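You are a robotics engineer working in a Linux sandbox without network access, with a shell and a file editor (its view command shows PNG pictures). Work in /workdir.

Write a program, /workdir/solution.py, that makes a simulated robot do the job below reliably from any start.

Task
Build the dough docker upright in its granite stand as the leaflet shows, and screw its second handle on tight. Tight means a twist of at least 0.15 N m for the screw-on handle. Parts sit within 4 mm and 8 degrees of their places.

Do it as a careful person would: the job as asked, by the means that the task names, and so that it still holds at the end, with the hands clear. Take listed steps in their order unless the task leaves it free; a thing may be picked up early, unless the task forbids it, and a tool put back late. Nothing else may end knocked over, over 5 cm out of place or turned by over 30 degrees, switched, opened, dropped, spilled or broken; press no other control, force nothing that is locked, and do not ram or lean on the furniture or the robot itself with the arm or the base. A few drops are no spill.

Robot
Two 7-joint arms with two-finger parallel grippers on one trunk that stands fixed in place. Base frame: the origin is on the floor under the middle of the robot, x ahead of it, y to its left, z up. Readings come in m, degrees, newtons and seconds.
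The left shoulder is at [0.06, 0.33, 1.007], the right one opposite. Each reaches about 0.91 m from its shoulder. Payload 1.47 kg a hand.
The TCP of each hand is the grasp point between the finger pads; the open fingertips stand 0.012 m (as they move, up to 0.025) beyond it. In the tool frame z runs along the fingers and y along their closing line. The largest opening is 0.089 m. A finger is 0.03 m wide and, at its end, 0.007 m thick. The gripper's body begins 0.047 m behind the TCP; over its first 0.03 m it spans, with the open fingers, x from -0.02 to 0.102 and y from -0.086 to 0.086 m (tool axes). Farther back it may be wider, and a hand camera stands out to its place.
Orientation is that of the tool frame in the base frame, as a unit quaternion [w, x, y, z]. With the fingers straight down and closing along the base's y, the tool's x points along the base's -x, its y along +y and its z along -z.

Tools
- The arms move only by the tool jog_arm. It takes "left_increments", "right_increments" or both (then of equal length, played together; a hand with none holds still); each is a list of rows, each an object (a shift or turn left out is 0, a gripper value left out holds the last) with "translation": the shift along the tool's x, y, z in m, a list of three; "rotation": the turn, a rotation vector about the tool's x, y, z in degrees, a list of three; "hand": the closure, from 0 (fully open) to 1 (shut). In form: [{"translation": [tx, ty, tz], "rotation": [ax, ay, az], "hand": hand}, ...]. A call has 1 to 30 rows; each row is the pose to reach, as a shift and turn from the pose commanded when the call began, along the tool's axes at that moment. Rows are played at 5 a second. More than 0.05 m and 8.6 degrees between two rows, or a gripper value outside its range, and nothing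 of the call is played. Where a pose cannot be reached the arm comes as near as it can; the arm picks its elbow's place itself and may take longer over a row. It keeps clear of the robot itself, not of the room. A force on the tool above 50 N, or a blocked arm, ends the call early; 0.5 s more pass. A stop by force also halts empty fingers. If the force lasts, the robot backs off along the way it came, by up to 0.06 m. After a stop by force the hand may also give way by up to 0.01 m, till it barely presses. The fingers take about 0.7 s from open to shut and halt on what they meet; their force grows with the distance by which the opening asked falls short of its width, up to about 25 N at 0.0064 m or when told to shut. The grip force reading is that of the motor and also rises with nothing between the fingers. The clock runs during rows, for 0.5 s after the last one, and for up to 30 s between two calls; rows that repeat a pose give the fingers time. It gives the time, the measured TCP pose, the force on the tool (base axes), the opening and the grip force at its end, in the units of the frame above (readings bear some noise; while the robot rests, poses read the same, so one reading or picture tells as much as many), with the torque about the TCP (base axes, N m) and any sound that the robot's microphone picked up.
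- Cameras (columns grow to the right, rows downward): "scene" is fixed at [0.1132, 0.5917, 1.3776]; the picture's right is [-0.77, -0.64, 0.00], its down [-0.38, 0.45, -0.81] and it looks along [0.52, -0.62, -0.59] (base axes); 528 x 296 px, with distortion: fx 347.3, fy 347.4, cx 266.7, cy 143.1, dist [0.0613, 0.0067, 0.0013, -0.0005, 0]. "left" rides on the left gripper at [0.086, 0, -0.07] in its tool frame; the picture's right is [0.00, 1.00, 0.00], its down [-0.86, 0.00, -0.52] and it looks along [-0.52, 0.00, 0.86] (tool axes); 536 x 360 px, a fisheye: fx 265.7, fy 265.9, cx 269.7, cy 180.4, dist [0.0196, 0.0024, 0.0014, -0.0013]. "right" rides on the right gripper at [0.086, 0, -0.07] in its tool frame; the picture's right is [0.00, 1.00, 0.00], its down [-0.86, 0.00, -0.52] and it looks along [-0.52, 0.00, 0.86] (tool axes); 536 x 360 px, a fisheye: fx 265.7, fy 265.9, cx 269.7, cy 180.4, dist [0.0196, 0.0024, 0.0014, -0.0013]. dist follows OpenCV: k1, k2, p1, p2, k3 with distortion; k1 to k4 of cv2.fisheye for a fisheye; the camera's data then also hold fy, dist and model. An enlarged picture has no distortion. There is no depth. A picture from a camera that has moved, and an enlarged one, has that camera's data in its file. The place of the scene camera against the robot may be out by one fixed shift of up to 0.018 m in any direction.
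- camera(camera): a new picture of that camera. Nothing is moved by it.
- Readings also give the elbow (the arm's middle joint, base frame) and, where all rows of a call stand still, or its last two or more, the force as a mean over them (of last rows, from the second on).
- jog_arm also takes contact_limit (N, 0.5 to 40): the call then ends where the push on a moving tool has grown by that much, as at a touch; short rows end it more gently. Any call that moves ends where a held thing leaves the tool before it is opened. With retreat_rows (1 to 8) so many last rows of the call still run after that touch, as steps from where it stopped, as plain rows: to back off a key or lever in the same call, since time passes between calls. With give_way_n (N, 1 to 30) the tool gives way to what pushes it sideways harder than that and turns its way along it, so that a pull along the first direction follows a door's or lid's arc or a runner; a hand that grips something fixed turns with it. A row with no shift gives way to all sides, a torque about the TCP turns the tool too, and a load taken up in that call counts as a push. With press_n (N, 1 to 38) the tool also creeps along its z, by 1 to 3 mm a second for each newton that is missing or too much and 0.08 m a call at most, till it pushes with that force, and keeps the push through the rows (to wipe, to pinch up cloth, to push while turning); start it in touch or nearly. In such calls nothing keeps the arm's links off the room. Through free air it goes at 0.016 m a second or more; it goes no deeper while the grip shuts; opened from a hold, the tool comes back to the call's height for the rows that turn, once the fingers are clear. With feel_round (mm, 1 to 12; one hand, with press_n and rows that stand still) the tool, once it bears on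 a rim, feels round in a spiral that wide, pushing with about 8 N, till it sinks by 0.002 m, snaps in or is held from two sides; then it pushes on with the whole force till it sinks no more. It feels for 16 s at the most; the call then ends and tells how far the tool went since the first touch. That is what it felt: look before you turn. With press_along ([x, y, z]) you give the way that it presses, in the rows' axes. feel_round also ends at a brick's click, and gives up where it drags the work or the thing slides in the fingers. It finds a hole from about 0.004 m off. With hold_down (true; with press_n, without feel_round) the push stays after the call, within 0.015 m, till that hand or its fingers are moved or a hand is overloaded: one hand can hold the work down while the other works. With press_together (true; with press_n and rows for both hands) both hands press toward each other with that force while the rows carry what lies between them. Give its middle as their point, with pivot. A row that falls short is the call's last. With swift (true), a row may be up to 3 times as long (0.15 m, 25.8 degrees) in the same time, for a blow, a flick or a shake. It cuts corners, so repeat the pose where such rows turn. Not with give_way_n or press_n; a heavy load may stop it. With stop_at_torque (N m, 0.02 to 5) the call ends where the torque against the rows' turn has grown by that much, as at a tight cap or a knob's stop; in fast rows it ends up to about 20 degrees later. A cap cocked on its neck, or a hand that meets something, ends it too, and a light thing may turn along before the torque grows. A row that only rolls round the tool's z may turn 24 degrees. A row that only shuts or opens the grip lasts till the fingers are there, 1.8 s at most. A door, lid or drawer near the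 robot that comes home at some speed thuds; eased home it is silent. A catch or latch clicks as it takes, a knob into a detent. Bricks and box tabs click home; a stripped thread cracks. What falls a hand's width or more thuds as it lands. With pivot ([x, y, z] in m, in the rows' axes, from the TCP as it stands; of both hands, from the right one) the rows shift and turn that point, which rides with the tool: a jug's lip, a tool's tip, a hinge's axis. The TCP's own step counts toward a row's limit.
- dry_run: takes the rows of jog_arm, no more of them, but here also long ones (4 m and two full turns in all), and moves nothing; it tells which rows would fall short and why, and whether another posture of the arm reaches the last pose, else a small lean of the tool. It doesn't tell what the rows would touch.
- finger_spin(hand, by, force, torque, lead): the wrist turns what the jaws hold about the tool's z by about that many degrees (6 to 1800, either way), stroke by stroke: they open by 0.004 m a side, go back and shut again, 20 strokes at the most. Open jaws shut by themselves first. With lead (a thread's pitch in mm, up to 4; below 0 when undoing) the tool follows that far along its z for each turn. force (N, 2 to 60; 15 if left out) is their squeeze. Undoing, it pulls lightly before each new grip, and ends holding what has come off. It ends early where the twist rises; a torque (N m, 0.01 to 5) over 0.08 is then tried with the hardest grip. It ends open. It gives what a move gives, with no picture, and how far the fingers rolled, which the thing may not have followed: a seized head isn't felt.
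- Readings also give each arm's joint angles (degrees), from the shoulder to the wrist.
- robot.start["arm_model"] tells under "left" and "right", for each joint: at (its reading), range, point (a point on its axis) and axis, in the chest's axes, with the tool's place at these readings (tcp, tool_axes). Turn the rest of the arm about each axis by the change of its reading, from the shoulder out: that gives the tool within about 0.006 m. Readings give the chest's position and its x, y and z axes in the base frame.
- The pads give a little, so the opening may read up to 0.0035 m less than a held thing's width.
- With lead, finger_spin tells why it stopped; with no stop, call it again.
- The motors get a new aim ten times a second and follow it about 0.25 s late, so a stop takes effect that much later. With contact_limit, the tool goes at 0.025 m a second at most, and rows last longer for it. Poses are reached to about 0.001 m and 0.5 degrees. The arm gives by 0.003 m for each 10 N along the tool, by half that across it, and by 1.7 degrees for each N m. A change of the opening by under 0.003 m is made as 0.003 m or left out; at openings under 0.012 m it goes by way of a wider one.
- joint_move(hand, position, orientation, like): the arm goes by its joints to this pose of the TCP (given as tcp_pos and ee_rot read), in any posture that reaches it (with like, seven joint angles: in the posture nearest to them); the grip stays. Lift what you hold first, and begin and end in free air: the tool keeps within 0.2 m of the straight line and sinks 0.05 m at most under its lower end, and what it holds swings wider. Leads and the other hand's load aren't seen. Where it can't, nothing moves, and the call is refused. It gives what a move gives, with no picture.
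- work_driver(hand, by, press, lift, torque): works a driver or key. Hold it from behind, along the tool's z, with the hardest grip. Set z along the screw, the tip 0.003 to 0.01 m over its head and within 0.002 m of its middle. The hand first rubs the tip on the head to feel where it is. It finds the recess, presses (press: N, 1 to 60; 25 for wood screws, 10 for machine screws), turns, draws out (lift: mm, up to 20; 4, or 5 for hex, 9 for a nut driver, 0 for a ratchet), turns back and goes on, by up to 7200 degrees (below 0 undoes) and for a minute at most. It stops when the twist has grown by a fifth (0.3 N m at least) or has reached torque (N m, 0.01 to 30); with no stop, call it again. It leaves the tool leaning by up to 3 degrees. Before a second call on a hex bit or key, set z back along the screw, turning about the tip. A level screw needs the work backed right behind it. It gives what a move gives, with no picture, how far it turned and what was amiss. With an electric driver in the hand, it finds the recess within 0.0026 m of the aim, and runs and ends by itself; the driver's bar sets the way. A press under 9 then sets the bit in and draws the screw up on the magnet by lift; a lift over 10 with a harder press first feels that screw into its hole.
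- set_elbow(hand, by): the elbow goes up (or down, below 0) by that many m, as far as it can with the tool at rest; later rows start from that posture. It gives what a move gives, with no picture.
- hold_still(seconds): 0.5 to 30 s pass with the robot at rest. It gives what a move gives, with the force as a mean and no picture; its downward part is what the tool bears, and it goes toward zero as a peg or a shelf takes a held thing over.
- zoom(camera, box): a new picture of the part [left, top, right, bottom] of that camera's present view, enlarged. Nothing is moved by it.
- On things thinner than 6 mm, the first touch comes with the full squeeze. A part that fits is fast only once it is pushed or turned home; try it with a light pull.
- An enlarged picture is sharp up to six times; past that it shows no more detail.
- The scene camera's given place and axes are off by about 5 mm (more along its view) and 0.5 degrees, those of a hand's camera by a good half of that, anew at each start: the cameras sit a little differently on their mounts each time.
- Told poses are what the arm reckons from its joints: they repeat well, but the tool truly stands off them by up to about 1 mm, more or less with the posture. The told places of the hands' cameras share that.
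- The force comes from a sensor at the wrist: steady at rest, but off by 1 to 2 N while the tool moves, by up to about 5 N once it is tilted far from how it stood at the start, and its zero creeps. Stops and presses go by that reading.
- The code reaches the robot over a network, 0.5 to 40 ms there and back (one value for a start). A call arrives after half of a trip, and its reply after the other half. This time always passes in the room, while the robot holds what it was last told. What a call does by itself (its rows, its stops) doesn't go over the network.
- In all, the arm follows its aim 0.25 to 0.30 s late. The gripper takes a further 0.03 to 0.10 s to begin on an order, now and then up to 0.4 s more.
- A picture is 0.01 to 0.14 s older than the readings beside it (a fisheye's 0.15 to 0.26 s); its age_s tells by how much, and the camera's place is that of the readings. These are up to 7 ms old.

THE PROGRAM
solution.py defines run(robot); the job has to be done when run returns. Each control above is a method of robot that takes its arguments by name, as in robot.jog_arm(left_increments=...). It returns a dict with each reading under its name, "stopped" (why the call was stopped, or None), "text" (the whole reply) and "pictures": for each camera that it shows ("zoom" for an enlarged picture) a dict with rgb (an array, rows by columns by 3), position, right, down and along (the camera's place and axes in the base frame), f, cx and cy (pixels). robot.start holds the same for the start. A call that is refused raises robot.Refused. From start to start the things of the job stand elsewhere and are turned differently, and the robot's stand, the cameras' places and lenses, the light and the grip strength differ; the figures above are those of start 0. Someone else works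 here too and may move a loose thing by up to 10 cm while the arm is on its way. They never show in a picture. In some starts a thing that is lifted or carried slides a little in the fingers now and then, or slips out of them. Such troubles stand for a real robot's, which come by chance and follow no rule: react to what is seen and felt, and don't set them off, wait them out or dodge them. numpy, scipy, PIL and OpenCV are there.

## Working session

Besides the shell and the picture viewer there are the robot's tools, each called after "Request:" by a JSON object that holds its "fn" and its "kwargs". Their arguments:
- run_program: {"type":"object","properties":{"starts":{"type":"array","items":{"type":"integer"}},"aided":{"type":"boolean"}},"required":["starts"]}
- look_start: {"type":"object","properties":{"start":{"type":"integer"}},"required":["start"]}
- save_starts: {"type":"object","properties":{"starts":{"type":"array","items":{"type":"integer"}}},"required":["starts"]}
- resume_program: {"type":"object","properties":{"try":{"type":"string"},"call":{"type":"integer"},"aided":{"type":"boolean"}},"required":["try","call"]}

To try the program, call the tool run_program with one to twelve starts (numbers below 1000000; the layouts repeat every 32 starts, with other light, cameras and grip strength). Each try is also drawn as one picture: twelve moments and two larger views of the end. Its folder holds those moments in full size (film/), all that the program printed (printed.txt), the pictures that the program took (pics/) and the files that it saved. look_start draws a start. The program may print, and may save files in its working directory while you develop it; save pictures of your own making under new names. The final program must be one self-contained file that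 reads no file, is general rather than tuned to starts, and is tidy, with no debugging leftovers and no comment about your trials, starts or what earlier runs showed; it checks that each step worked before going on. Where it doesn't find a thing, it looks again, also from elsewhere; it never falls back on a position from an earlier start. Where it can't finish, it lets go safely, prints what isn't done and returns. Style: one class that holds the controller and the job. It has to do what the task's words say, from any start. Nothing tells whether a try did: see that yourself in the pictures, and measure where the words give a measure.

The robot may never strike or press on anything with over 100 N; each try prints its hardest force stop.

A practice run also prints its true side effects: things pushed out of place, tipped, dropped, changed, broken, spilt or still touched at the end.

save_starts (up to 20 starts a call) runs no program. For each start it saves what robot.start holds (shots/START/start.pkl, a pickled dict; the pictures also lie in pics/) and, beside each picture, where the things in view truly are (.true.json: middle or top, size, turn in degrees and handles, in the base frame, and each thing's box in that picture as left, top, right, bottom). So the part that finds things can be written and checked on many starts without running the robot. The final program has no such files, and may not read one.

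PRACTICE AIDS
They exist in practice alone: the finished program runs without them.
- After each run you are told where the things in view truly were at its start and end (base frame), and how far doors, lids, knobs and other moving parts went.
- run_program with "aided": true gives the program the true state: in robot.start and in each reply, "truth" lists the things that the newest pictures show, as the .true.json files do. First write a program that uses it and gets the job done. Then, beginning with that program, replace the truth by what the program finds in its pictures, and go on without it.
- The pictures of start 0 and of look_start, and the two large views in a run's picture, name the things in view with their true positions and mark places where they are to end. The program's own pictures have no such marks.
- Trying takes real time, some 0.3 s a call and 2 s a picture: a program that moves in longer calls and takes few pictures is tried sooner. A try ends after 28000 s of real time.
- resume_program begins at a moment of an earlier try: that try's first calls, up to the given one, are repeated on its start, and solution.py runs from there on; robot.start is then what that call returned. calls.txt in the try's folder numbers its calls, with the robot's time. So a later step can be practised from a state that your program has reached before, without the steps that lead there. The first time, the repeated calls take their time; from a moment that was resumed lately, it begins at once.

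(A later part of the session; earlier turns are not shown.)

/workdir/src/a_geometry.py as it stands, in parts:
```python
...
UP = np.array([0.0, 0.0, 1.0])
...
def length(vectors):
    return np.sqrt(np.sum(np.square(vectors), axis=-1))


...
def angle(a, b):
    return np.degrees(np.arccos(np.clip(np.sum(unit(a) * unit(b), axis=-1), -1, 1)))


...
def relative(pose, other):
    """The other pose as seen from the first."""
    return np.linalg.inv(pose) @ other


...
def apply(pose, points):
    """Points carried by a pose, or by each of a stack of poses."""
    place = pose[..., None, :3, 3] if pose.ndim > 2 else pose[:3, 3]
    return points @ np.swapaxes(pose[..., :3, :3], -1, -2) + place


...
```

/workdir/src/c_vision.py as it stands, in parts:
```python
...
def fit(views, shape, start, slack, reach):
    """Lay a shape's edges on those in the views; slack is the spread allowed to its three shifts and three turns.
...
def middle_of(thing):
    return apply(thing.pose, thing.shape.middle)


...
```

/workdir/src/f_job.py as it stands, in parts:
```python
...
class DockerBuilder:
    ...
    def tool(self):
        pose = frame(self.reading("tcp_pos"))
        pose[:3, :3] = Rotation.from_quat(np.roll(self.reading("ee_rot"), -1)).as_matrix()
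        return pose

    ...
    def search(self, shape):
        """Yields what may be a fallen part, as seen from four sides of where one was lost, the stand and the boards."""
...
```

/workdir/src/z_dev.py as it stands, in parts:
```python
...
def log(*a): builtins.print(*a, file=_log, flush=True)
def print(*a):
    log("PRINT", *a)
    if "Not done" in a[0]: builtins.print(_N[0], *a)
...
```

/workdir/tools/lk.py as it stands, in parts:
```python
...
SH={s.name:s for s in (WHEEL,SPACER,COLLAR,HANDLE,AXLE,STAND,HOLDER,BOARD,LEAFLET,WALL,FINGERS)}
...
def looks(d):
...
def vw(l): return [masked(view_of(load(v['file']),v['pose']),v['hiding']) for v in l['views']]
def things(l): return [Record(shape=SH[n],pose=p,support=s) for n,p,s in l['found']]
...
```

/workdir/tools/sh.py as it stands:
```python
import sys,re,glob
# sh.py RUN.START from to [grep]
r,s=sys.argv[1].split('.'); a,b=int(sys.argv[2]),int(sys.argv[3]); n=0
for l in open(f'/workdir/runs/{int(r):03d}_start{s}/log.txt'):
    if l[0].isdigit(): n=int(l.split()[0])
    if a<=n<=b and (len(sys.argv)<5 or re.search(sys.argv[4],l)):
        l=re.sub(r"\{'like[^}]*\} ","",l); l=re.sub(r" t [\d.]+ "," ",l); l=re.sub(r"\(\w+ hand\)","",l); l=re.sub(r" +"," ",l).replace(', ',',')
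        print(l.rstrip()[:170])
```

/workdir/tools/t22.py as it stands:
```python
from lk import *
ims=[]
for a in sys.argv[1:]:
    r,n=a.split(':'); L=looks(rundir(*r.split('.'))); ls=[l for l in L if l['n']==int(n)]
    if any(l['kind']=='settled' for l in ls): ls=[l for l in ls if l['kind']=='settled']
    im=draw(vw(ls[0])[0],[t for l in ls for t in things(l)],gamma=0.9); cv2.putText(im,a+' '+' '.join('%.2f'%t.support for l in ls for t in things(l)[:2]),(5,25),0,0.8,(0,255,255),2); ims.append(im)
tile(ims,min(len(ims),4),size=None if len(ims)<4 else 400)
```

```bash
cd /workdir/tools && python t22.py 22.78:506 22.78:510 && cd .. && python tools/sh.py 22.43 425 610 | grep -v "^[0-9]* hold_still\|scene_in\|camera" | cut -c1-175
```

```text
425 zoom left {'box': [199,175,333,309]}
 in_fingers screw-on handle [0.5694 0.0008 0.8296] sup 0.89 tilt 16.2 hd -30.1
426 jog_arm l {'n': 3} [0.5475,0.0139,0.874] q [39,17,-3,137,13,-18,-8] w 0.026 F [0.6,-0.9,-1.3] Tz 0.07
427 jog_arm l {'contact_limit': 2.5,'n': 16} [0.547,0.0136,0.8135] q [35,27,1,136,10,-27,-5] w 0.026 F [0.5,-1.0,-1.0] Tz 0.07
428 jog_arm l {'n': 1,'hand': 0.48} [0.5471,0.0137,0.8136] q [35,27,1,136,10,-27,-5] w 0.0459 F [0.4,-1.0,-0.2] Tz 0.08
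429 jog_arm l {'n': 3} [0.5103,0.0343,0.8565] q [37,15,0,145,12,-24,-6] w 0.0459 F [0.3,-1.2,-0.5] Tz 0.1
430 jog_arm l {'n': 1,'hand': 0.0} [0.511,0.0345,0.8566] q [36,15,0,145,12,-24,-6] w 0.0883 F [0.3,-0.9,-0.6] Tz 0.07
431 joint_move l [0.4837,-0.0945,1.067] q [43,12,2,91,0,62,0] w 0.0883 F [0.5,-0.8,-0.4] Tz 0.02
432 joint_move l [0.562,-0.0588,0.8752] q [41,48,1,61,-12,81,-45] w 0.0883 F [0.1,-0.6,0.6] Tz 0.0
434 zoom left {'box': [199,122,338,260]}
 best_fit screw-on handle [0.546 0.0164 0.7747] sup 0.80 tilt 0.4 hd -30.0
 settled screw-on handle [0.546 0.016 0.775] sup 0.79 tilt 0.0 hd -29.7
 > plan_pick screw-on handle w 0.026 left cost 0.66 tilt 30 at [0. 0.0044 0.0646] cpu 4.7
435 joint_move l [0.5627,0.0467,0.8568] q [17,31,2,95,32,63,-118] w 0.0883 F [0.4,-1.4,-0.9] Tz -0.07
437 zoom left {'box': [216,132,316,232]}
 best_fit screw-on handle [0.5459 0.0147 0.7735] sup 0.91 tilt 0.6 hd -30.0
 settled screw-on handle [0.546 0.0149 0.775 ] sup 0.83 tilt 0.0 hd -30.3
438 jog_arm l {'n': 1,'hand': 0.48} [0.5631,0.0459,0.8567] q [18,31,2,95,32,63,-118] w 0.0459 F [0.4,-1.3,-1.1] Tz -0.07
439 jog_arm l {'n': 2} [0.5552,0.0312,0.8306] q [18,33,3,97,33,59,-118] w 0.0459 F [0.4,-1.5,-1.0] Tz -0.08
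440 jog_arm l {'contact_limit': 5,'n': 8} [0.548,0.0186,0.8051] q [19,36,4,98,34,56,-118] w 0.0459 F [0.4,-1.2,-1.0] Tz -0.06
441 jog_arm l {'n': 1,'hand': 0.85} [0.5478,0.0188,0.8048] q [19,36,4,98,34,56,-118] w 0.026 F [0.2,-1.1,-0.9] Tz -0.06
442 jog_arm l {'n': 2} [0.5528,0.0275,0.8638] q [18,30,4,96,32,62,-115] w 0.026 F [0.4,-1.6,-1.9] Tz -0.08
 > plan_delivery final True cost 0.10 place [0.7258 0.0308 0.9585] q [ 34. 30. 0. 73. -27. 60. 63.] cpu 0.3
443 joint_move l [0.6792,0.0145,1.0355] q [35,30,-2,74,-27,60,62] w 0.026 F [0.1,-0.1,-0.5] Tz 0.01
445 zoom left {'box': [152,98,380,326]}
 in_fingers screw-on handle [0.6734 0.0126 1.0008] sup 0.82 tilt 16.1 hd 108.2
 level_fit spiked wheel [0.7245 0.0311 0.935 ] sup 0.82 tilt 0.0 hd 3.4 ERR [-0.5 0.1 1. ] T0 Y-147.0
446 jog_arm l {'n': 3} [0.7217,0.0301,1.0402] q [39,30,-9,79,-43,47,74] w 0.026 F [-0.1,-0.5,-0.2] Tz 0.06
448 jog_arm l {'contact_limit': 3,'n': 6} [0.7214,0.0299,1.0202] q [39,31,-9,81,-44,45,76] w 0.026 F [-0.2,-0.3,-0.3] Tz 0.03
449 jog_arm l {'press_n': 5,'press_along': [-0.72,0.0,0.69],'n': 13} [0.7245,0.0352,1.0124] q [-27,52,66,82,-14,39,-50] w 0.026 F [1.3,-1.2,4.8] Tz 0.03
450 jog_arm l {'n': 1} [0.724,0.0352,1.0126] q [-27,52,66,82,-13,40,-50] w 0.026 F [1.4,-1.1,1.8] Tz 0.02
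451 jog_arm l {'n': 1} [0.7236,0.034,1.0128] q [-27,52,66,81,-13,40,-50] w 0.026 F [1.3,-1.3,0.7] Tz 0.02
452 jog_arm l {'n': 1} [0.7237,0.0339,1.0148] q [-27,52,66,80,-13,41,-50] w 0.026 F [0.7,-1.7,-2.0] Tz 0.0
453 jog_arm l {'n': 1} [0.7236,0.0348,1.0178] q [-27,52,66,80,-13,41,-50] w 0.026 F [0.7,-1.4,-2.1] Tz -0.03
454 jog_arm l {'n': 1} [0.7234,0.0346,1.0205] q [-27,52,66,80,-13,42,-49] w 0.026 F [0.7,-1.6,-2.2] Tz -0.02
455 jog_arm l {'n': 1} [0.7234,0.0345,1.0235] q [-27,51,66,80,-13,42,-49] w 0.026 F [0.8,-1.7,-2.2] Tz -0.02
457 jog_arm l {'n': 1} [0.7235,0.0345,1.0209] q [-27,52,66,80,-13,42,-49] w 0.026 F [0.7,-1.8,-2.0] Tz 0.01
458 jog_arm l {'n': 1,'hand': 0.44} [0.7235,0.0344,1.0209] q [-27,52,66,80,-13,42,-49] w 0.0499 F [0.7,-1.7,-1.3] Tz -0.01 heard: thud
459 jog_arm l {'n': 13} [0.7207,0.0301,1.0204] q [39,31,-9,81,-44,46,76] w 0.0499 F [-0.3,-0.5,0.5] Tz 0.04
460 jog_arm l {'n': 1,'hand': 1.0} [0.7209,0.0298,1.0204] q [39,31,-9,81,-44,46,76] w 0.0 F [-0.5,-0.3,0.5] Tz 0.01
PRINT screw-on handle: it has come off the axle
461 jog_arm l {'n': 3} [0.6803,0.0156,1.0625] q [42,24,-8,84,-44,51,77] w 0.0 F [-0.4,-0.4,0.5] Tz 0.02
462 jog_arm l {'n': 1,'hand': 0.0} [0.6803,0.0156,1.0623] q [42,24,-8,84,-44,51,77] w 0.0887 F [-0.3,-0.5,0.5] Tz 0.04
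463 joint_move l [0.5437,0.3357,1.0497] q [-1,-11,0,120,0,56,-1] w 0.0887 F [0.3,-0.5,-0.1] Tz 0.02
466 joint_move l [0.7012,0.328,1.05] q [-1,9,1,107,0,30,0] w 0.0887 F [0.2,-0.5,-0.1] Tz 0.03
469 joint_move l [0.614,0.1088,1.0505] q [21,5,1,107,2,44,-5] w 0.0887 F [0.4,-0.9,-0.5] Tz 0.04
472 joint_move l [0.46,0.3701,1.1198] q [-6,-27,0,122,2,69,-7] w 0.0887 F [0.0,-0.3,0.0] Tz 0.02
473 jog_arm r {'n': 1,'hand': 0.0} [0.4602,-0.3696,1.1204] q [-6,-26,0,122,1,70,-7] w 0.0865 F [-0.5,0.4,-0.3] Tz -0.01
474 joint_move r [0.5412,-0.3617,1.0499] q [-5,-11,1,119,2,57,-5] w 0.0865 F [0.0,0.6,-0.1] Tz -0.01
477 joint_move r [0.6813,-0.3058,1.0503] q [-2,5,5,112,-4,29,5] w 0.0865 F [-0.1,0.8,-0.1] Tz -0.05
480 joint_move r [0.5938,-0.0719,1.0505] q [24,4,2,108,-1,43,1] w 0.0865 F [-0.2,0.4,0.0] Tz -0.01
483 jog_arm r {'n': 1,'hand': 0.0} [0.5937,-0.0729,1.0502] q [24,4,2,108,-1,43,1] w 0.0865 F [-0.3,0.2,-0.2] Tz -0.02
484 joint_move r [0.7684,-0.1606,0.8642] q [4,44,2,84,67,41,-104] w 0.0865 F [-0.5,0.2,-0.4] Tz -0.07
486 zoom right {'box': [191,113,326,248]}
 best_fit screw-on handle [ 0.7967 -0.0901 0.7533] sup 0.75 tilt 90.3 hd 61.2 ERR [-0.3 -1.1 -0.7] T91 Y-106.0
 settled screw-on handle [ 0.7967 -0.0902 0.7537] sup 0.76 tilt 90.1 hd 71.6 ERR [-0.3 -1.2 -0.3] T91 Y-106.0
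 > plan_pick screw-on handle w 0.026 right cost 2.90 tilt 60 at [-0.0172 0. 0.0429] cpu 3.5
487 jog_arm r {'n': 1,'hand': 0.0} [0.7683,-0.1605,0.8641] q [4,44,2,84,67,41,-104] w 0.0865 F [-0.5,0.2,-0.3] Tz -0.06
488 joint_move r [0.7596,-0.0815,0.8227] q [23,49,0,78,-33,32,-117] w 0.0865 F [-0.4,0.2,0.0] Tz 0.01
490 zoom right {'box': [202,98,341,237]}
 best_fit screw-on handle [ 0.799 -0.0904 0.7523] sup 0.75 tilt 91.6 hd -25.7 ERR [ 2. -1.4 -1.7] T91 Y-106.0
 settled screw-on handle [ 0.7953 -0.0893 0.7538] sup 0.61 tilt 91.4 hd -19.1 ERR [-1.7 -0.3 -0.2] T91 Y-106.0
491 jog_arm r {'n': 1,'hand': 0.48} [0.7596,-0.0817,0.8228] q [23,49,0,78,-33,32,-117] w 0.0465 F [-0.5,0.2,0.0] Tz 0.01
492 jog_arm r {'n': 1} [0.7707,-0.0835,0.7957] q [23,54,-2,75,-34,30,-115] w 0.0465 F [-0.6,0.2,-0.8] Tz 0.01
493 jog_arm r {'contact_limit': 5,'n': 8} [0.7876,-0.0871,0.7713] q [22,59,-2,68,-34,30,-116] w 0.0465 F [-0.3,0.2,-0.5] Tz 0.0
494 jog_arm r {'n': 1,'hand': 0.85} [0.7874,-0.0873,0.7708] q [22,59,-2,68,-34,30,-116] w 0.026 F [-0.4,0.2,-0.4] Tz 0.0
495 jog_arm r {'n': 2} [0.7761,-0.0847,0.8299] q [22,51,0,73,-33,34,-117] w 0.026 F [-0.5,0.0,-0.9] Tz 0.01
 > plan_delivery final False cost 0.16 place [0.5613 0.0057 0.74 ] q [ 37. 33. -0. 138. 8. -51. -1.] cpu 0.4
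496 joint_move r [0.5186,-0.2899,0.9074] q [7,-6,-2,140,0,32,0] w 0.026 F [-0.2,0.1,-1.2] Tz 0.0
497 joint_move r [0.5465,-0.0025,0.841] q [35,33,2,138,9,-51,-3] w 0.026 F [-0.5,0.0,-0.8] Tz -0.03
499 zoom right {'box': [196,150,347,300]}
 in_fingers screw-on handle [0.562 0.0063 0.8301] sup 0.80 tilt 0.4 hd 29.9 ERR [-0. 0.3 -0.9] T1 Y120.0
500 jog_arm r {'n': 1} [0.5453,-0.0028,0.8435] q [35,32,2,138,9,-50,-3] w 0.026 F [-0.4,0.1,-0.7] Tz -0.03
501 jog_arm r {'contact_limit': 2.5,'n': 16} [0.5464,-0.0025,0.7848] q [36,44,1,133,7,-57,-1] w 0.026 F [-0.3,0.7,0.4] Tz -0.1 STOP stopped in row 16 : the force on the t
502 jog_arm r {'n': 1,'hand': 0.48} [0.5457,-0.0037,0.7848] q [36,44,1,133,7,-57,-1] w 0.0459 F [-0.5,0.1,0.1] Tz -0.05
503 jog_arm r {'n': 3} [0.5011,-0.0289,0.8149] q [37,35,2,146,8,-60,-1] w 0.0459 F [-0.4,0.0,-0.1] Tz -0.03
504 jog_arm r {'n': 1,'hand': 0.0} [0.5015,-0.0287,0.8148] q [37,35,2,146,8,-60,-1] w 0.0887 F [-0.3,0.1,-0.3] Tz -0.05
505 joint_move r [0.5015,-0.0283,0.8952] q [37,17,2,150,11,-47,-3] w 0.0887 F [-0.4,0.5,0.2] Tz -0.08
506 joint_move r [0.5067,0.0383,0.8777] q [42,23,2,103,-20,51,-94] w 0.0887 F [-0.7,0.6,-0.3] Tz 0.0
508 zoom right {'box': [205,125,338,258]}
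 best_fit screw-on handle [0.5623 0.0059 0.7743] sup 0.77 tilt 1.5 hd 31.2 ERR [ 0.3 -0.1 -0.7] T0 Y120.0
 settled screw-on handle [0.5623 0.006 0.775 ] sup 0.71 tilt 0.0 hd 31.2 ERR [ 0.3 -0. -0. ] T0 Y120.0
 > plan_pick screw-on handle w 0.026 left cost 0.88 tilt 30 at [-0.0044 0. 0.0646] cpu 6.1
509 joint_move r [0.4599,-0.3705,1.1204] q [-6,-26,0,122,2,70,-7] w 0.0887 F [-0.7,0.4,-0.3] Tz 0.0
510 joint_move l [0.5325,-0.0122,0.8563] q [45,25,0,107,-40,48,103] w 0.0887 F [-0.3,-0.7,0.4] Tz 0.04
512 zoom left {'box': [217,132,317,232]}
 best_fit screw-on handle [0.562 0.0062 0.774 ] sup 0.91 tilt 0.6 hd 29.5 ERR [-0. 0.2 -1. ] T0 Y120.0
 settled screw-on handle [0.5618 0.0064 0.775 ] sup 0.86 tilt 0.0 hd 29.5 ERR [-0.2 0.4 -0. ] T0 Y120.0
513 jog_arm l {'n': 1,'hand': 0.48} [0.5326,-0.012,0.8567] q [45,25,0,107,-40,48,103] w 0.0456 F [-0.2,-0.7,0.6] Tz 0.05
514 jog_arm l {'n': 1} [0.5445,-0.0037,0.8309] q [44,28,-1,106,-42,45,104] w 0.0456 F [-0.1,-0.4,0.5] Tz 0.03
515 jog_arm l {'contact_limit': 5,'n': 8} [0.558,0.0045,0.8041] q [43,32,-2,106,-43,42,105] w 0.0456 F [-0.1,-0.7,0.7] Tz 0.05
516 jog_arm l {'n': 1,'hand': 0.85} [0.5581,0.0043,0.8044] q [43,32,-2,106,-43,42,105] w 0.026 F [0.0,-0.8,0.6] Tz 0.05
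517 jog_arm l {'n': 2} [0.548,-0.0012,0.8635] q [43,25,-1,106,-40,48,101] w 0.026 F [-0.1,-0.4,-0.4] Tz 0.03
 > plan_delivery final True cost 0.10 place [0.7247 0.0324 0.9585] q [ 34. 29. 0. 74. -27. 60. 63.] cpu 0.3
518 joint_move l [0.6779,0.0161,1.0346] q [32,30,2,74,-29,60,64] w 0.026 F [0.0,-0.9,-0.4] Tz 0.06
520 zoom left {'box': [152,98,381,327]}
 in_fingers screw-on handle [0.6729 0.0147 1.0014] sup 0.85 tilt 15.3 hd 19.2
 level_fit spiked wheel [0.7255 0.0325 0.935 ] sup 0.76 tilt 0.0 hd 3.5 ERR [-0.5 0.5 1. ] T0 Y-147.0
521 jog_arm l {'n': 3} [0.7221,0.0307,1.039] q [36,30,-5,78,-44,48,74] w 0.026 F [-0.5,-1.0,-0.3] Tz 0.07
523 jog_arm l {'contact_limit': 3,'n': 5} [0.7223,0.031,1.0183] q [36,31,-5,80,-45,46,77] w 0.026 F [-0.3,-0.9,0.0] Tz 0.1
524 jog_arm l {'press_n': 5,'press_along': [-0.71,0.0,0.7],'n': 13} [0.7253,0.0362,1.012] q [-27,53,66,80,-14,41,-50] w 0.026 F [1.0,-1.7,4.7] Tz 0.03
525 jog_arm l {'n': 1} [0.7257,0.0362,1.012] q [-27,53,66,80,-14,41,-49] w 0.026 F [1.0,-1.9,1.8] Tz 0.03
526 jog_arm l {'n': 1} [0.7248,0.0359,1.0122] q [-27,52,66,80,-14,42,-49] w 0.026 F [1.3,-1.9,0.5] Tz 0.01
527 jog_arm l {'n': 1} [0.7242,0.0359,1.0132] q [-27,52,66,80,-14,42,-49] w 0.026 F [1.0,-2.1,-2.1] Tz 0.0
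528 jog_arm l {'n': 1} [0.7242,0.0355,1.0172] q [-26,52,66,79,-14,42,-49] w 0.026 F [0.6,-2.1,-2.0] Tz 0.03
529 jog_arm l {'n': 1} [0.7241,0.0354,1.0206] q [-26,52,66,79,-14,43,-49] w 0.026 F [0.6,-1.9,-2.2] Tz 0.01
530 jog_arm l {'n': 1} [0.7244,0.0351,1.0237] q [-26,52,66,79,-14,43,-49] w 0.026 F [0.6,-1.8,-2.2] Tz 0.0
532 jog_arm l {'n': 1} [0.7239,0.0362,1.0184] q [-27,52,66,79,-14,42,-49] w 0.026 F [0.7,-2.0,-1.9] Tz 0.0
533 jog_arm l {'n': 1,'hand': 0.44} [0.7239,0.0362,1.0183] q [-27,52,66,79,-14,42,-49] w 0.0499 F [0.7,-1.9,-1.3] Tz -0.01 heard: thud
534 jog_arm l {'n': 13} [0.7219,0.0322,1.019] q [36,31,-6,81,-45,46,76] w 0.0499 F [-0.5,-0.7,0.5] Tz 0.06 heard: thud
535 jog_arm l {'n': 1,'hand': 1.0} [0.7219,0.0321,1.0189] q [36,31,-6,81,-45,46,76] w 0.0 F [-0.4,-0.6,0.6] Tz 0.06
PRINT screw-on handle: it has come off the axle
536 jog_arm l {'n': 2} [0.6818,0.0181,1.0608] q [40,24,-5,84,-45,51,76] w 0.0 F [-0.3,-0.6,0.6] Tz 0.06
537 jog_arm l {'n': 1,'hand': 0.0} [0.6819,0.0182,1.0607] q [40,24,-5,84,-45,51,76] w 0.0887 F [-0.3,-0.8,0.3] Tz 0.08
538 joint_move l [0.5301,0.3757,1.0495] q [-5,-13,-1,122,2,56,-7] w 0.0887 F [0.5,-0.9,-0.2] Tz 0.04
541 joint_move l [0.652,0.3011,1.0505] q [-2,0,5,118,-4,27,6] w 0.0887 F [0.3,-0.8,0.1] Tz 0.06
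544 joint_move l [0.5742,0.1161,1.0501] q [8,-3,14,116,3,42,-5] w 0.0887 F [0.6,-0.9,-0.5] Tz 0.05
547 joint_move l [0.4602,0.371,1.1208] q [-5,-26,-2,121,1,70,-6] w 0.0887 F [0.2,-0.7,-0.5] Tz 0.04
548 joint_move r [0.53,-0.3763,1.0503] q [-6,-13,-1,121,2,57,-7] w 0.0887 F [-0.5,0.5,0.2] Tz -0.01
551 joint_move r [0.6589,-0.2992,1.0507] q [-2,1,5,117,-4,28,6] w 0.0887 F [-0.7,0.0,0.4] Tz 0.03
554 joint_move r [0.613,-0.1017,1.0505] q [22,5,0,106,2,44,-4] w 0.0887 F [-0.6,0.3,0.1] Tz -0.03
557 joint_move r [0.7434,-0.3747,0.8401] q [-6,46,0,116,-8,-46,3] w 0.0887 F [-0.4,0.2,0.3] Tz -0.01
559 zoom right {'box': [193,118,325,250]}
 best_fit screw-on handle [ 0.8443 -0.3651 0.7526] sup 0.69 tilt 92.1 hd -3.1 ERR [ 0.3 0.9 -1.4] T91 Y126.0
 settled screw-on handle [ 0.8435 -0.3656 0.7538] sup 0.63 tilt 89.3 hd 65.8 ERR [-0.5 0.4 -0.2] T91 Y126.0
 > plan_pick screw-on handle w 0.026 right cost 1.83 tilt 60 at [-0.0172 0. 0.0549] cpu 1.6
560 joint_move r [0.8125,-0.3273,0.9036] q [6,52,0,58,-30,57,-107] w 0.0887 F [-0.8,0.4,0.3] Tz 0.03
561 joint_move r [0.8126,-0.3265,0.8261] q [6,56,-1,62,-32,49,-102] w 0.0887 F [0.0,0.8,0.9] Tz 0.01
563 zoom right {'box': [204,111,336,243]}
 best_fit screw-on handle [ 0.8453 -0.3673 0.7521] sup 0.74 tilt 92.1 hd -58.2 ERR [ 1.3 -1.3 -1.9] T91 Y126.0
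 settled screw-on handle [ 0.8429 -0.3644 0.754 ] sup 0.64 tilt 91.2 hd -58.8 ERR [-1.1 1.6 0. ] T91 Y126.0
564 jog_arm r {'n': 1,'hand': 0.48} [0.8129,-0.327,0.8236] q [6,57,-1,62,-32,49,-102] w 0.0456 F [-0.8,0.2,0.0] Tz 0.05
565 jog_arm r {'n': 1} [0.8206,-0.3355,0.7959] q [7,61,-3,59,-33,47,-100] w 0.0456 F [-0.5,0.4,-0.3] Tz 0.02
566 jog_arm r {'contact_limit': 5,'n': 8} [0.8301,-0.3478,0.7709] q [6,66,-3,54,-33,46,-101] w 0.0456 F [-0.6,0.3,0.2] Tz 0.04
567 jog_arm r {'n': 1,'hand': 0.85} [0.8301,-0.3476,0.7709] q [6,66,-3,54,-33,46,-101] w 0.026 F [-0.5,0.3,0.7] Tz 0.06
568 jog_arm r {'n': 2} [0.823,-0.3394,0.8291] q [6,58,-2,58,-32,50,-102] w 0.026 F [-0.7,0.0,-0.4] Tz 0.06
 > plan_delivery final False cost 0.08 place [0.5611 0.0053 0.74 ] q [ 37. 30. -0. 139. 8. -49. -2.] cpu 0.4
569 joint_move r [0.4771,-0.135,0.9079] q [18,-6,7,139,1,32,-1] w 0.026 F [-0.3,0.1,-0.3] Tz 0.0
570 joint_move r [0.546,-0.0032,0.8531] q [38,31,-1,138,8,-49,-1] w 0.026 F [-0.5,-0.1,-0.5] Tz -0.03
572 zoom right {'box': [203,166,340,303]}
 in_fingers screw-on handle [0.5612 0.006 0.8326] sup 0.75 tilt 1.0 hd 30.5 ERR [-0.8 -0. 0.6] T1 Y-149.0
573 jog_arm r {'n': 1} [0.5463,-0.0032,0.8541] q [38,30,-1,139,8,-48,-1] w 0.026 F [-0.4,-0.2,-0.5] Tz -0.02
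574 jog_arm r {'contact_limit': 2.5,'n': 16} [0.5465,-0.0031,0.7973] q [38,41,-1,134,7,-55,0] w 0.026 F [-0.1,0.1,0.4] Tz -0.02 STOP stopped in row 16 : the force on the 
575 jog_arm r {'n': 1,'hand': 0.48} [0.5465,-0.0031,0.7975] q [37,41,-1,134,7,-54,0] w 0.0459 F [-0.3,-0.1,0.2] Tz -0.03
576 jog_arm r {'n': 2} [0.5015,-0.03,0.8282] q [38,31,0,147,8,-57,0] w 0.0459 F [-0.7,0.0,0.1] Tz -0.03
577 jog_arm r {'n': 1,'hand': 0.0} [0.5018,-0.0293,0.8286] q [38,31,0,147,8,-57,0] w 0.0887 F [-0.4,0.1,0.1] Tz -0.05
578 joint_move r [0.3854,-0.0047,0.9077] q [48,-6,-3,140,0,32,0] w 0.0887 F [-0.4,0.0,0.1] Tz -0.02
579 joint_move r [0.6173,-0.0252,0.8799] q [24,46,0,64,13,80,51] w 0.0887 F [-1.0,0.3,0.1] Tz 0.01
581 zoom right {'box': [205,124,339,258]}
 best_fit screw-on handle [0.5611 0.0062 0.7733] sup 0.74 tilt 0.6 hd 30.3 ERR [-0.9 0.2 -1.7] T0 Y-150.0
 settled screw-on handle [0.5626 0.0055 0.775 ] sup 0.61 tilt 0.0 hd 32.5 ERR [ 0.6 -0.5 -0. ] T0 Y-150.0
 > plan_pick screw-on handle w 0.026 left cost 1.24 tilt 30 at [-0.0074 0. 0.0698] cpu 10.6
582 joint_move r [0.4599,-0.37,1.1194] q [-6,-26,0,122,2,70,-7] w 0.0887 F [-0.3,0.5,0.2] Tz -0.02
583 joint_move l [0.5317,-0.014,0.8619] q [44,25,1,106,-40,50,104] w 0.0887 F [-0.4,-0.6,0.6] Tz 0.04
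585 zoom left {'box': [217,128,317,228]}
 best_fit screw-on handle [0.5613 0.0059 0.774 ] sup 0.92 tilt 0.4 hd 30.5 ERR [-0.7 -0.1 -1. ] T0 Y-150.0
 settled screw-on handle [0.5615 0.006 0.775 ] sup 0.88 tilt 0.0 hd 30.4 ERR [-0.5 -0. -0. ] T0 Y-150.0
586 jog_arm l {'n': 1,'hand': 0.48} [0.5309,-0.0153,0.8619] q [44,25,1,106,-40,50,104] w 0.0459 F [-0.4,-0.7,0.4] Tz 0.06
587 jog_arm l {'n': 1} [0.5421,-0.0059,0.836] q [43,28,0,106,-42,47,105] w 0.0459 F [-0.4,-0.7,0.4] Tz 0.05
588 jog_arm l {'contact_limit': 5,'n': 8} [0.5559,0.002,0.8096] q [42,32,-1,105,-43,43,106] w 0.0459 F [-0.5,-0.8,0.3] Tz 0.05
589 jog_arm l {'n': 1,'hand': 0.85} [0.5558,0.0019,0.8098] q [42,32,-1,105,-43,43,106] w 0.026 F [-0.1,-0.8,0.6] Tz 0.03
590 jog_arm l {'n': 2} [0.5458,-0.0031,0.8691] q [43,25,0,105,-40,50,102] w 0.026 F [-0.2,-0.6,-0.6] Tz 0.06
 > plan_delivery final True cost 0.10 place [0.725 0.032 0.9585] q [ 34. 29. 0. 74. -27. 60. 62.] cpu 0.3
591 joint_move l [0.6754,0.0157,1.0396] q [34,29,0,74,-27,60,62] w 0.026 F [-0.4,-1.0,-0.3] Tz 0.07
593 zoom left {'box': [158,94,376,313]}
 in_fingers screw-on handle [0.6726 0.0149 1.0024] sup 0.88 tilt 16.1 hd 18.2 ERR [-9.4 -2.1 -3.6] T1 Y-162.0
 level_fit spiked wheel [0.7251 0.0325 0.935 ] sup 0.79 tilt 0.0 hd 91.5 ERR [-0.9 0.5 1. ] T0 Y-148.0
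594 jog_arm l {'n': 3} [0.7177,0.0295,1.0432] q [38,29,-7,80,-43,47,74] w 0.026 F [-0.8,-0.9,-0.4] Tz 0.07
596 jog_arm l {'contact_limit': 3,'n': 6} [0.7177,0.0298,1.0225] q [38,30,-8,82,-44,45,76] w 0.026 F [-0.5,-0.8,0.1] Tz 0.1
597 jog_arm l {'press_n': 5,'press_along': [-0.72,-0.0,0.69],'n': 13} [0.7236,0.0399,1.0163] q [-27,51,66,81,-12,41,-51] w 0.026 F [1.0,-2.1,4.0] Tz 0.06
598 jog_arm l {'n': 1} [0.7236,0.0406,1.0165] q [-27,51,66,80,-12,42,-51] w 0.026 F [0.8,-2.0,1.1] Tz 0.08
599 jog_arm l {'n': 1} [0.7229,0.0405,1.0169] q [-27,51,65,80,-12,42,-51] w 0.026 F [0.8,-1.8,-1.0] Tz 0.06
600 jog_arm l {'n': 1} [0.7226,0.0399,1.0194] q [-27,51,66,80,-12,43,-51] w 0.026 F [0.6,-2.3,-2.2] Tz 0.02
601 jog_arm l {'n': 1} [0.7226,0.0395,1.0224] q [-27,51,66,80,-12,43,-50] w 0.026 F [0.6,-2.3,-2.1] Tz 0.04
602 jog_arm l {'n': 1} [0.7225,0.0393,1.0255] q [-27,51,66,79,-12,43,-50] w 0.026 F [0.6,-2.0,-2.0] Tz 0.02
PRINT screw-on handle: the thread didn't take
604 jog_arm l {'n': 3} [0.7229,0.0406,1.0847] q [-25,48,66,71,-10,51,-49] w 0.026 F [0.6,-2.0,-2.4] Tz 0.04
 > plan_delivery final False cost 0.53 place [0.5611 0.0053 0.74 ] q [ 21. 24. -0. 111. 65. 48. -117.] cpu 0.5
605 joint_move l [0.5611,0.013,0.8711] q [19,24,2,111,64,47,-116] w 0.026 F [0.2,-2.2,-1.8] Tz -0.01
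607 zoom left {'box': [207,197,323,313]}
 in_fingers screw-on handle [0.5606 0.0054 0.8331] sup 0.88 tilt 0.2 hd -90.2 ERR [-0.4 9.4 -5.9] T16 Y90.0
608 jog_arm l {'n': 1} [0.5607,0.013,0.8704] q [19,24,2,111,64,47,-116] w 0.026 F [0.3,-2.3,-2.3] Tz -0.01
609 jog_arm l {'contact_limit': 2.5,'n': 16} [0.5612,0.0129,0.809] q [18,31,4,110,69,44,-124] w 0.026 F [0.3,-2.1,-2.1] Tz 0.0
610 jog_arm l {'n': 1,'hand': 0.48} [0.5612,0.0129,0.809] q [18,31,4,110,69,44,-124] w 0.0459 F [0.5,-2.1,-1.5] Tz -0.02
```

```bash
cd /workdir/tools && python t22.py 22.78:506 22.43:445 22.43:593 22.43:607 && cd .. && for s in runs/02[012]_start*; do grep -H "in_fingers screw" $s/log.txt | sed 's/runs\/0//; s/_start/./; s/\/log.txt: *in_fingers screw-on handle//; s/\[[^]]*\] sup/sup/' ; done | awk '{printf "%s | ", $0; if (NR%2==0) print ""}' | tr -s ' '
```

```text
20.1 sup 0.74 tilt 90.1 hd -19.9 | 20.1 sup 0.76 tilt 1.3 hd 59.4 | 
20.1 sup 0.67 tilt 0.6 hd -2.9 | 20.12 sup 0.76 tilt 0.5 hd -29.7 | 
20.12 sup 0.80 tilt 0.4 hd -43.4 | 20.13 sup 0.85 tilt 0.3 hd 30.1 | 
20.13 sup 0.66 tilt 0.7 hd 2.8 | 20.14 sup 0.79 tilt 1.4 hd 30.6 ERR [-1.4 -0.4 -1.9] T2 Y-150.0 | 
20.14 sup 0.73 tilt 0.3 hd 10.3 ERR [-0.1 0.2 -0.2] T0 Y-170.0 | 20.15 sup 0.78 tilt 90.5 hd -101.2 | 
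20.15 sup 0.79 tilt 1.0 hd 29.3 | 20.15 sup 0.76 tilt 0.3 hd 14.7 | 
20.2 sup 0.82 tilt 0.2 hd 30.0 ERR [ 0.8 -0.8 -2.1] T1 Y-150.0 | 20.2 sup 0.76 tilt 0.3 hd -3.3 ERR [-0.4 0.3 -0.5] T0 Y177.0 | 
20.4 sup 0.85 tilt 0.4 hd 89.7 | 20.4 sup 0.75 tilt 0.1 hd 129.0 ERR [-0.4 -0.3 -0.8] T0 Y-51.0 | 
20.5 sup 0.75 tilt 89.2 hd -31.0 | 20.5 sup 0.77 tilt 0.8 hd 30.1 | 
20.5 sup 0.65 tilt 0.4 hd 153.7 | 20.8 sup 0.73 tilt 0.2 hd 120.0 | 
20.8 sup 0.78 tilt 1.3 hd -118.9 | 20.9 sup 0.77 tilt 88.1 hd 51.0 | 
20.9 sup 0.78 tilt 1.3 hd 30.6 | 20.9 sup 0.78 tilt 0.4 hd 99.8 | 
21.32 sup 0.73 tilt 89.8 hd 79.3 ERR [-0.3 0. 0.4] T90 Y-30.0 | 21.32 sup 0.80 tilt 0.9 hd 31.0 ERR [ 0.2 -0. 0.3] T1 Y-59.0 | 
21.32 sup 0.62 tilt 0.5 hd -41.6 ERR [-0.7 -0.5 0.6] T0 Y-131.0 | 21.33 sup 0.84 tilt 89.4 hd 115.7 ERR [ 0.3 1.7 -0.1] T90 Y161.0 | 
21.33 sup 0.82 tilt 0.6 hd 59.8 ERR [-0.7 0.6 0.4] T1 Y-120.0 | 21.33 sup 0.76 tilt 0.5 hd -3.2 ERR [-0.4 0.1 -0.4] T0 Y176.0 | 
21.34 sup 0.79 tilt 1.0 hd 29.9 ERR [ 0.2 -0.1 0.9] T1 Y-150.0 | 21.34 sup 0.71 tilt 0.4 hd 85.6 ERR [ 0.2 -0.7 -0.8] T0 Y-93.0 | 
21.42 sup 0.82 tilt 0.7 hd -29.9 ERR [-0.3 0.9 -1.6] T1 Y150.0 | 21.42 sup 0.81 tilt 0.2 hd -106.8 ERR [-0.7 0.8 -1. ] T0 Y74.0 | 
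21.46 sup 0.86 tilt 16.1 hd 30.1 ERR [ 7.8 4.6 -3. ] T1 Y-150.0 | 21.46 sup 0.76 tilt 0.1 hd 9.6 ERR [-1. -0.5 -0.4] T0 Y-170.0 | 
22.40 sup 0.80 tilt 1.0 hd -89.8 ERR [ 1.3 -1.1 0.5] T3 Y90.0 | 22.40 sup 0.68 tilt 0.1 hd -118.9 ERR [ 1.1 -1.7 0.1] T0 Y61.0 | 
22.43 sup 0.78 tilt 90.5 hd 157.9 | 22.43 sup 0.89 tilt 16.2 hd -30.1 | 
22.43 sup 0.82 tilt 16.1 hd 108.2 | 22.43 sup 0.80 tilt 0.4 hd 29.9 ERR [-0. 0.3 -0.9] T1 Y120.0 | 
22.43 sup 0.85 tilt 15.3 hd 19.2 | 22.43 sup 0.75 tilt 1.0 hd 30.5 ERR [-0.8 -0. 0.6] T1 Y-149.0 | 
22.43 sup 0.88 tilt 16.1 hd 18.2 ERR [-9.4 -2.1 -3.6] T1 Y-162.0 | 22.43 sup 0.88 tilt 0.2 hd -90.2 ERR [-0.4 9.4 -5.9] T16 Y90.0 | 
22.43 sup 0.68 tilt 0.2 hd 18.5 ERR [-0.4 0.2 0.4] T0 Y-162.0 | 22.44 sup 0.81 tilt 0.6 hd -30.5 | 
22.44 sup 0.84 tilt 0.5 hd -42.5 | 22.47 sup 0.83 tilt 89.8 hd 130.5 | 
22.47 sup 0.75 tilt 0.8 hd 30.0 | 22.47 sup 0.88 tilt 15.9 hd 14.3 | 
22.47 sup 0.88 tilt 0.3 hd -90.0 | 22.47 sup 0.89 tilt 16.0 hd 13.1 | 
22.47 sup 0.89 tilt 0.2 hd -90.8 | 22.47 sup 0.93 tilt 8.0 hd 13.5 | 
22.47 sup 0.94 tilt 0.3 hd -30.0 | 22.47 sup 0.87 tilt 16.0 hd 103.4 | 
22.47 sup 0.85 tilt 0.7 hd -0.1 | 22.47 sup 0.85 tilt 16.0 hd 103.4 | 
22.47 sup 0.88 tilt 0.2 hd -0.7 | 22.47 sup 0.73 tilt 0.4 hd -15.6 | 
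22.64 sup 0.75 tilt 90.2 hd 162.2 | 22.64 sup 0.82 tilt 1.2 hd -30.1 | 
22.64 sup 0.63 tilt 0.1 hd 48.3 | 22.65 sup 0.77 tilt 87.6 hd 150.0 | 
22.65 sup 0.73 tilt 0.9 hd 29.7 | 22.65 sup 0.75 tilt 0.2 hd -3.1 | 
22.66 sup 0.79 tilt 0.3 hd 29.8 | 22.66 sup 0.73 tilt 0.4 hd -3.7 | 
22.67 sup 0.69 tilt 88.8 hd -142.9 | 22.67 sup 0.95 tilt 8.2 hd -29.4 | 
22.67 sup 0.64 tilt 1.4 hd 45.5 | 22.73 sup 0.82 tilt 0.6 hd -59.8 | 
22.73 sup 0.74 tilt 0.4 hd -95.2 | 22.74 sup 0.79 tilt 6.0 hd -29.6 | 
22.74 sup 0.74 tilt 0.7 hd -105.6 | 22.77 sup 0.79 tilt 0.9 hd 29.5 | 
22.77 sup 0.75 tilt 0.2 hd 2.9 | 
```

View /workdir/out/m.png

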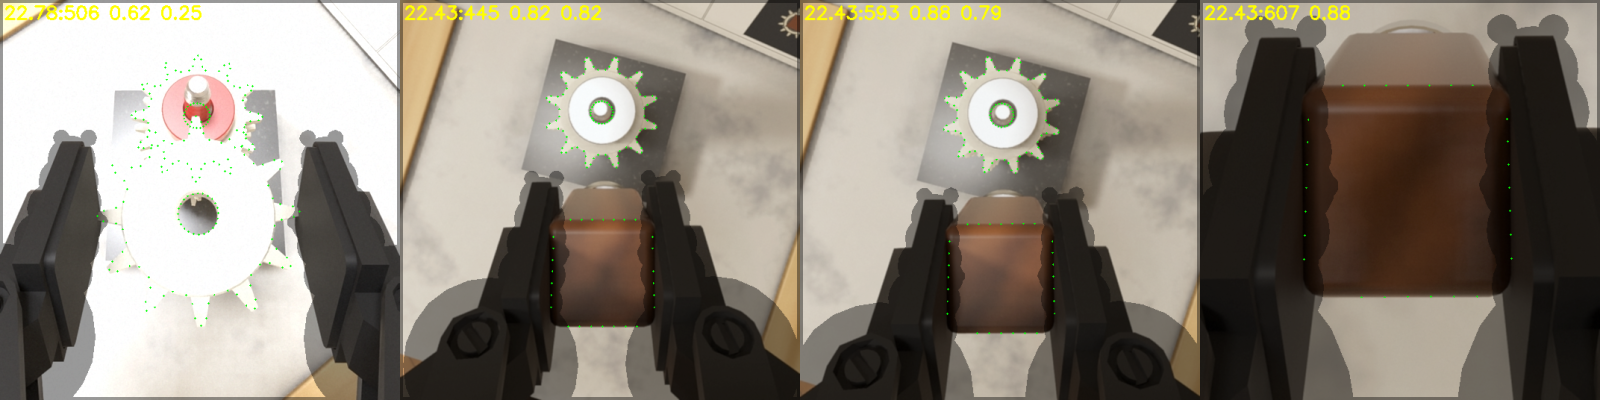

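```bash
cd /workdir/tools && cat > t25.py <<'EOF'
from lk import *
import time
rows=[]
for d in sorted(glob.glob('/workdir/runs/02[012]_start*')):
    for l in looks(d):
        if l['kind']!='in_fingers' or l['views'][0]['file'] is None: continue
        name,pose=l['args'][0]; tool=l['args'][1]; sh=SH[name]
        old=things(l)[0]
        ch=relative(tool,old.pose)@np.linalg.inv(relative(tool,pose))
        sw=angle(old.pose[:3,2],pose[:3,2]); dd=(middle_of(old)-apply(pose,sh.middle))@tool[:3,:3]*1000
        rows.append((name,sw,length(dd)))
        if sw>4 or length(dd)>3.5:
            v=vw(l); un=fit(v,sh,pose,(0.002,0.002,0.001,2,2,4),0.002)
            tr=l['truth'] or []; tr=[t for t in (tr['things'] if isinstance(tr,dict) else tr) if name.split()[-1] in t['name']]
            so=np.array(sh.solids); cc=lambda p:apply(p,np.array([0,0,(so[:,0].min()+so[:,1].max())/2]))
            s=''
            if tr:
                t=min(tr,key=lambda t:length(cc(old.pose)-t['centre']))
                s='errnew %.1f errold %.1f T%s newT %.0f'%(length(cc(old.pose)-t['centre'])*1000,length(cc(pose)-t['centre'])*1000,t['tilt'],angle(old.pose[:3,2],UP))
            print(d.split('/')[-1].replace('_start','.')[1:],l['n'],name.split()[-1],'swing %.0f'%sw,dd.round(0),'sup %.2f unmoved %.2f'%(old.support,un.support),'griptilt %.0f'%angle(tool[:3,2],-pose[:3,2]),s)
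import collections
print(collections.Counter(r[0] for r in rows))
EOF
timeout 550 python t25.py
```

```text
20.13 229 spacer swing 4 [ 2. -0.  1.] sup 0.79 unmoved 0.30 griptilt 16 errnew 1.3 errold 3.5 T2 newT 4
20.14 570 handle swing 1 [-6. -0.  5.] sup 0.79 unmoved 0.63 griptilt 60 errnew 2.3 errold 6.4 T2 newT 1
20.3 310 spacer swing 2 [-4.  0.  0.] sup 0.81 unmoved 0.23 griptilt 15 errnew 1.1 errold 3.3 T1 newT 2
21.34 106 wheel swing 9 [-1.  0.  3.] sup 0.68 unmoved 0.38 griptilt 15 errnew 1.1 errold 2.2 T9 newT 9
21.46 768 handle swing 16 [ 0. -0.  9.] sup 0.86 unmoved 0.68 griptilt 60 errnew 9.6 errold 0.8 T1 newT 16
22.40 312 wheel swing 5 [-1.  1.  2.] sup 0.65 unmoved 0.30 griptilt 15 errnew 0.6 errold 1.5 T5 newT 5
22.43 425 handle swing 16 [ 1. -0.  9.] sup 0.89 unmoved 0.78 griptilt 60 
22.43 445 handle swing 16 [-10.  -0.  -0.] sup 0.82 unmoved 0.74 griptilt 30 
22.43 520 handle swing 16 [-9.  0. -1.] sup 0.85 unmoved 0.69 griptilt 30 
22.43 593 handle swing 16 [-9. -0. -1.] sup 0.88 unmoved 0.73 griptilt 30 errnew 10.3 errold 1.1 T1 newT 16
22.47 452 handle swing 16 [-11.  -0.  -0.] sup 0.88 unmoved 0.76 griptilt 30 
22.47 489 handle swing 16 [-11.   0.   0.] sup 0.89 unmoved 0.79 griptilt 30 
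22.47 523 handle swing 8 [-4.  0.  0.] sup 0.93 unmoved 0.79 griptilt 40 
22.47 556 handle swing 16 [-10.  -0.   0.] sup 0.87 unmoved 0.73 griptilt 30 
22.47 590 handle swing 16 [-11.  -0.   1.] sup 0.85 unmoved 0.75 griptilt 30 
22.66 134 spacer swing 4 [-3. -0. -1.] sup 0.81 unmoved 0.28 griptilt 15 errnew 0.6 errold 3.0 T2 newT 4
22.67 402 collar swing 5 [ 3. -0. -5.] sup 0.65 unmoved 0.54 griptilt 15 errnew 6.0 errold 1.1 T2 newT 5
22.67 426 handle swing 1 [ 1.  0. -4.] sup 0.69 unmoved 0.59 griptilt 90 
22.67 447 handle swing 8 [0. 0. 4.] sup 0.95 unmoved 0.85 griptilt 50 
22.73 93 spacer swing 7 [-1.  0. -2.] sup 0.83 unmoved 0.38 griptilt 15 errnew 1.3 errold 2.2 T5 newT 7
22.73 413 handle swing 1 [3. 0. 6.] sup 0.82 unmoved 0.40 griptilt 40 
22.74 385 handle swing 6 [ 4. -0. -3.] sup 0.79 unmoved 0.41 griptilt 80 
Counter({'spiked wheel': 248, 'red spacer': 217, 'screw-on handle': 79, 'axle': 50, 'steel collar': 26})
```

```bash
cd /workdir && cat > tools/t26.py <<'EOF'
import glob,re
for d in sorted(glob.glob('/workdir/runs/02[0-9]_start*')):
    L=[l for l in open(d+'/log.txt')]
    for i,l in enumerate(L):
        if "'press_n': 5" in l:
            pre=[x for x in L[i-4:i] if 'hold_still' in x][-1]; k=next(j for j in range(i,len(L)) if 'hold_still' in L[j])
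            F=lambda x:float(re.search(r'F \[([^\]]*)\]',x).group(1).split(',')[2]); Z=lambda x:float(re.search(r't [\d.]+ \[([^\]]*)\]',x).group(1).split(',')[2])
            print(d.split('/')[-1].replace('_start','.')[1:],l.split()[0],'weight %.1f pull %.1f'%(F(pre),F(L[k])-F(pre)),'touch %.1f pressed %.1f risen %.1f'%tuple(1000*(Z(x)-Z(pre)+0.012) for x in (L[i-1],l,L[k])),'STOP' if 'STOP' in L[i-1] else '', L[k+1][22:50].strip() if 'PRINT' in L[k+1] else '')
EOF
python tools/t26.py
```

```text
20.1 454 weight -0.5 pull -3.6 touch -0.9 pressed -1.2 risen 4.4 STOP 
20.12 406 weight -0.2 pull -3.6 touch -1.6 pressed -1.8 risen 3.5 STOP 
20.13 509 weight -1.0 pull -3.1 touch -1.8 pressed -2.2 risen 1.8 STOP 
20.14 594 weight 0.1 pull -3.1 touch -1.2 pressed -1.7 risen 3.8 STOP 
20.15 490 weight -0.6 pull -3.2 touch -1.3 pressed -2.0 risen 1.9 STOP 
20.2 543 weight -0.2 pull -3.9 touch -2.0 pressed -2.3 risen 1.8 STOP 
20.4 438 weight -0.6 pull -3.8 touch -2.4 pressed -2.6 risen 1.7 STOP 
20.5 422 weight -1.4 pull -2.5 touch -1.2 pressed -1.6 risen 2.3 STOP 
20.8 400 weight -0.7 pull -3.2 touch -3.8 pressed -3.9 risen -0.3 STOP 
20.9 460 weight 0.1 pull -3.4 touch -2.0 pressed -2.2 risen 2.7 STOP 
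21.32 679 weight -0.3 pull -4.5 touch -0.7 pressed -1.2 risen 2.7 STOP 
21.33 637 weight -0.5 pull -3.7 touch -1.5 pressed -1.8 risen 2.3 STOP 
21.34 1215 weight -0.2 pull -3.6 touch -1.0 pressed -1.4 risen 2.7 STOP 
21.42 661 weight -1.4 pull -3.6 touch -1.9 pressed -2.2 risen 0.8 STOP 
21.46 792 weight -0.4 pull -3.2 touch -1.7 pressed -2.0 risen 3.2 STOP 
22.40 471 weight -0.3 pull -3.6 touch -1.7 pressed -1.6 risen 2.1 STOP 
22.43 449 weight -0.1 pull -2.1 touch -7.9 pressed -15.7 risen -4.1  
22.43 524 weight -0.2 pull -2.1 touch -8.8 pressed -15.1 risen -3.8  
22.43 597 weight -0.4 pull -1.7 touch -8.1 pressed -14.3 risen -5.2  the thread didn't take
22.43 632 weight -0.4 pull -4.6 touch -1.2 pressed -1.4 risen 2.1 STOP 
22.44 426 weight -1.2 pull -3.7 touch -1.7 pressed -2.1 risen 2.4 STOP 
22.47 456 weight -1.4 pull 0.2 touch -9.0 pressed -17.2 risen -6.2  the thread didn't take
22.47 493 weight -1.2 pull 0.1 touch -8.0 pressed -17.3 risen -7.2  the thread didn't take
22.47 527 weight -1.4 pull 0.1 touch -2.0 pressed -2.4 risen 1.8 STOP the thread didn't take
22.47 560 weight -1.3 pull 0.1 touch -8.6 pressed -17.2 risen -6.0  the thread didn't take
22.47 594 weight -1.2 pull 0.0 touch -8.3 pressed -17.5 risen -6.2  the thread didn't take
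22.47 630 weight -0.7 pull -3.4 touch -1.9 pressed -2.4 risen 1.5 STOP 
22.64 426 weight -1.2 pull -3.8 touch -1.5 pressed -2.1 risen 1.6 STOP 
22.65 485 weight -0.7 pull -3.2 touch -2.0 pressed -2.2 risen 1.4 STOP 
22.66 428 weight -0.1 pull -3.2 touch 1.1 pressed 0.9 risen 4.0 STOP 
22.67 471 weight -1.7 pull -3.2 touch -0.5 pressed -1.0 risen 4.6 STOP 
22.73 437 weight -0.5 pull -3.0 touch -1.5 pressed -1.7 risen 2.6 STOP 
22.74 410 weight -0.9 pull -3.1 touch -1.2 pressed -1.6 risen 2.0 STOP 
22.77 433 weight -0.3 pull -3.6 touch -1.5 pressed -2.2 risen 2.6 STOP 
```

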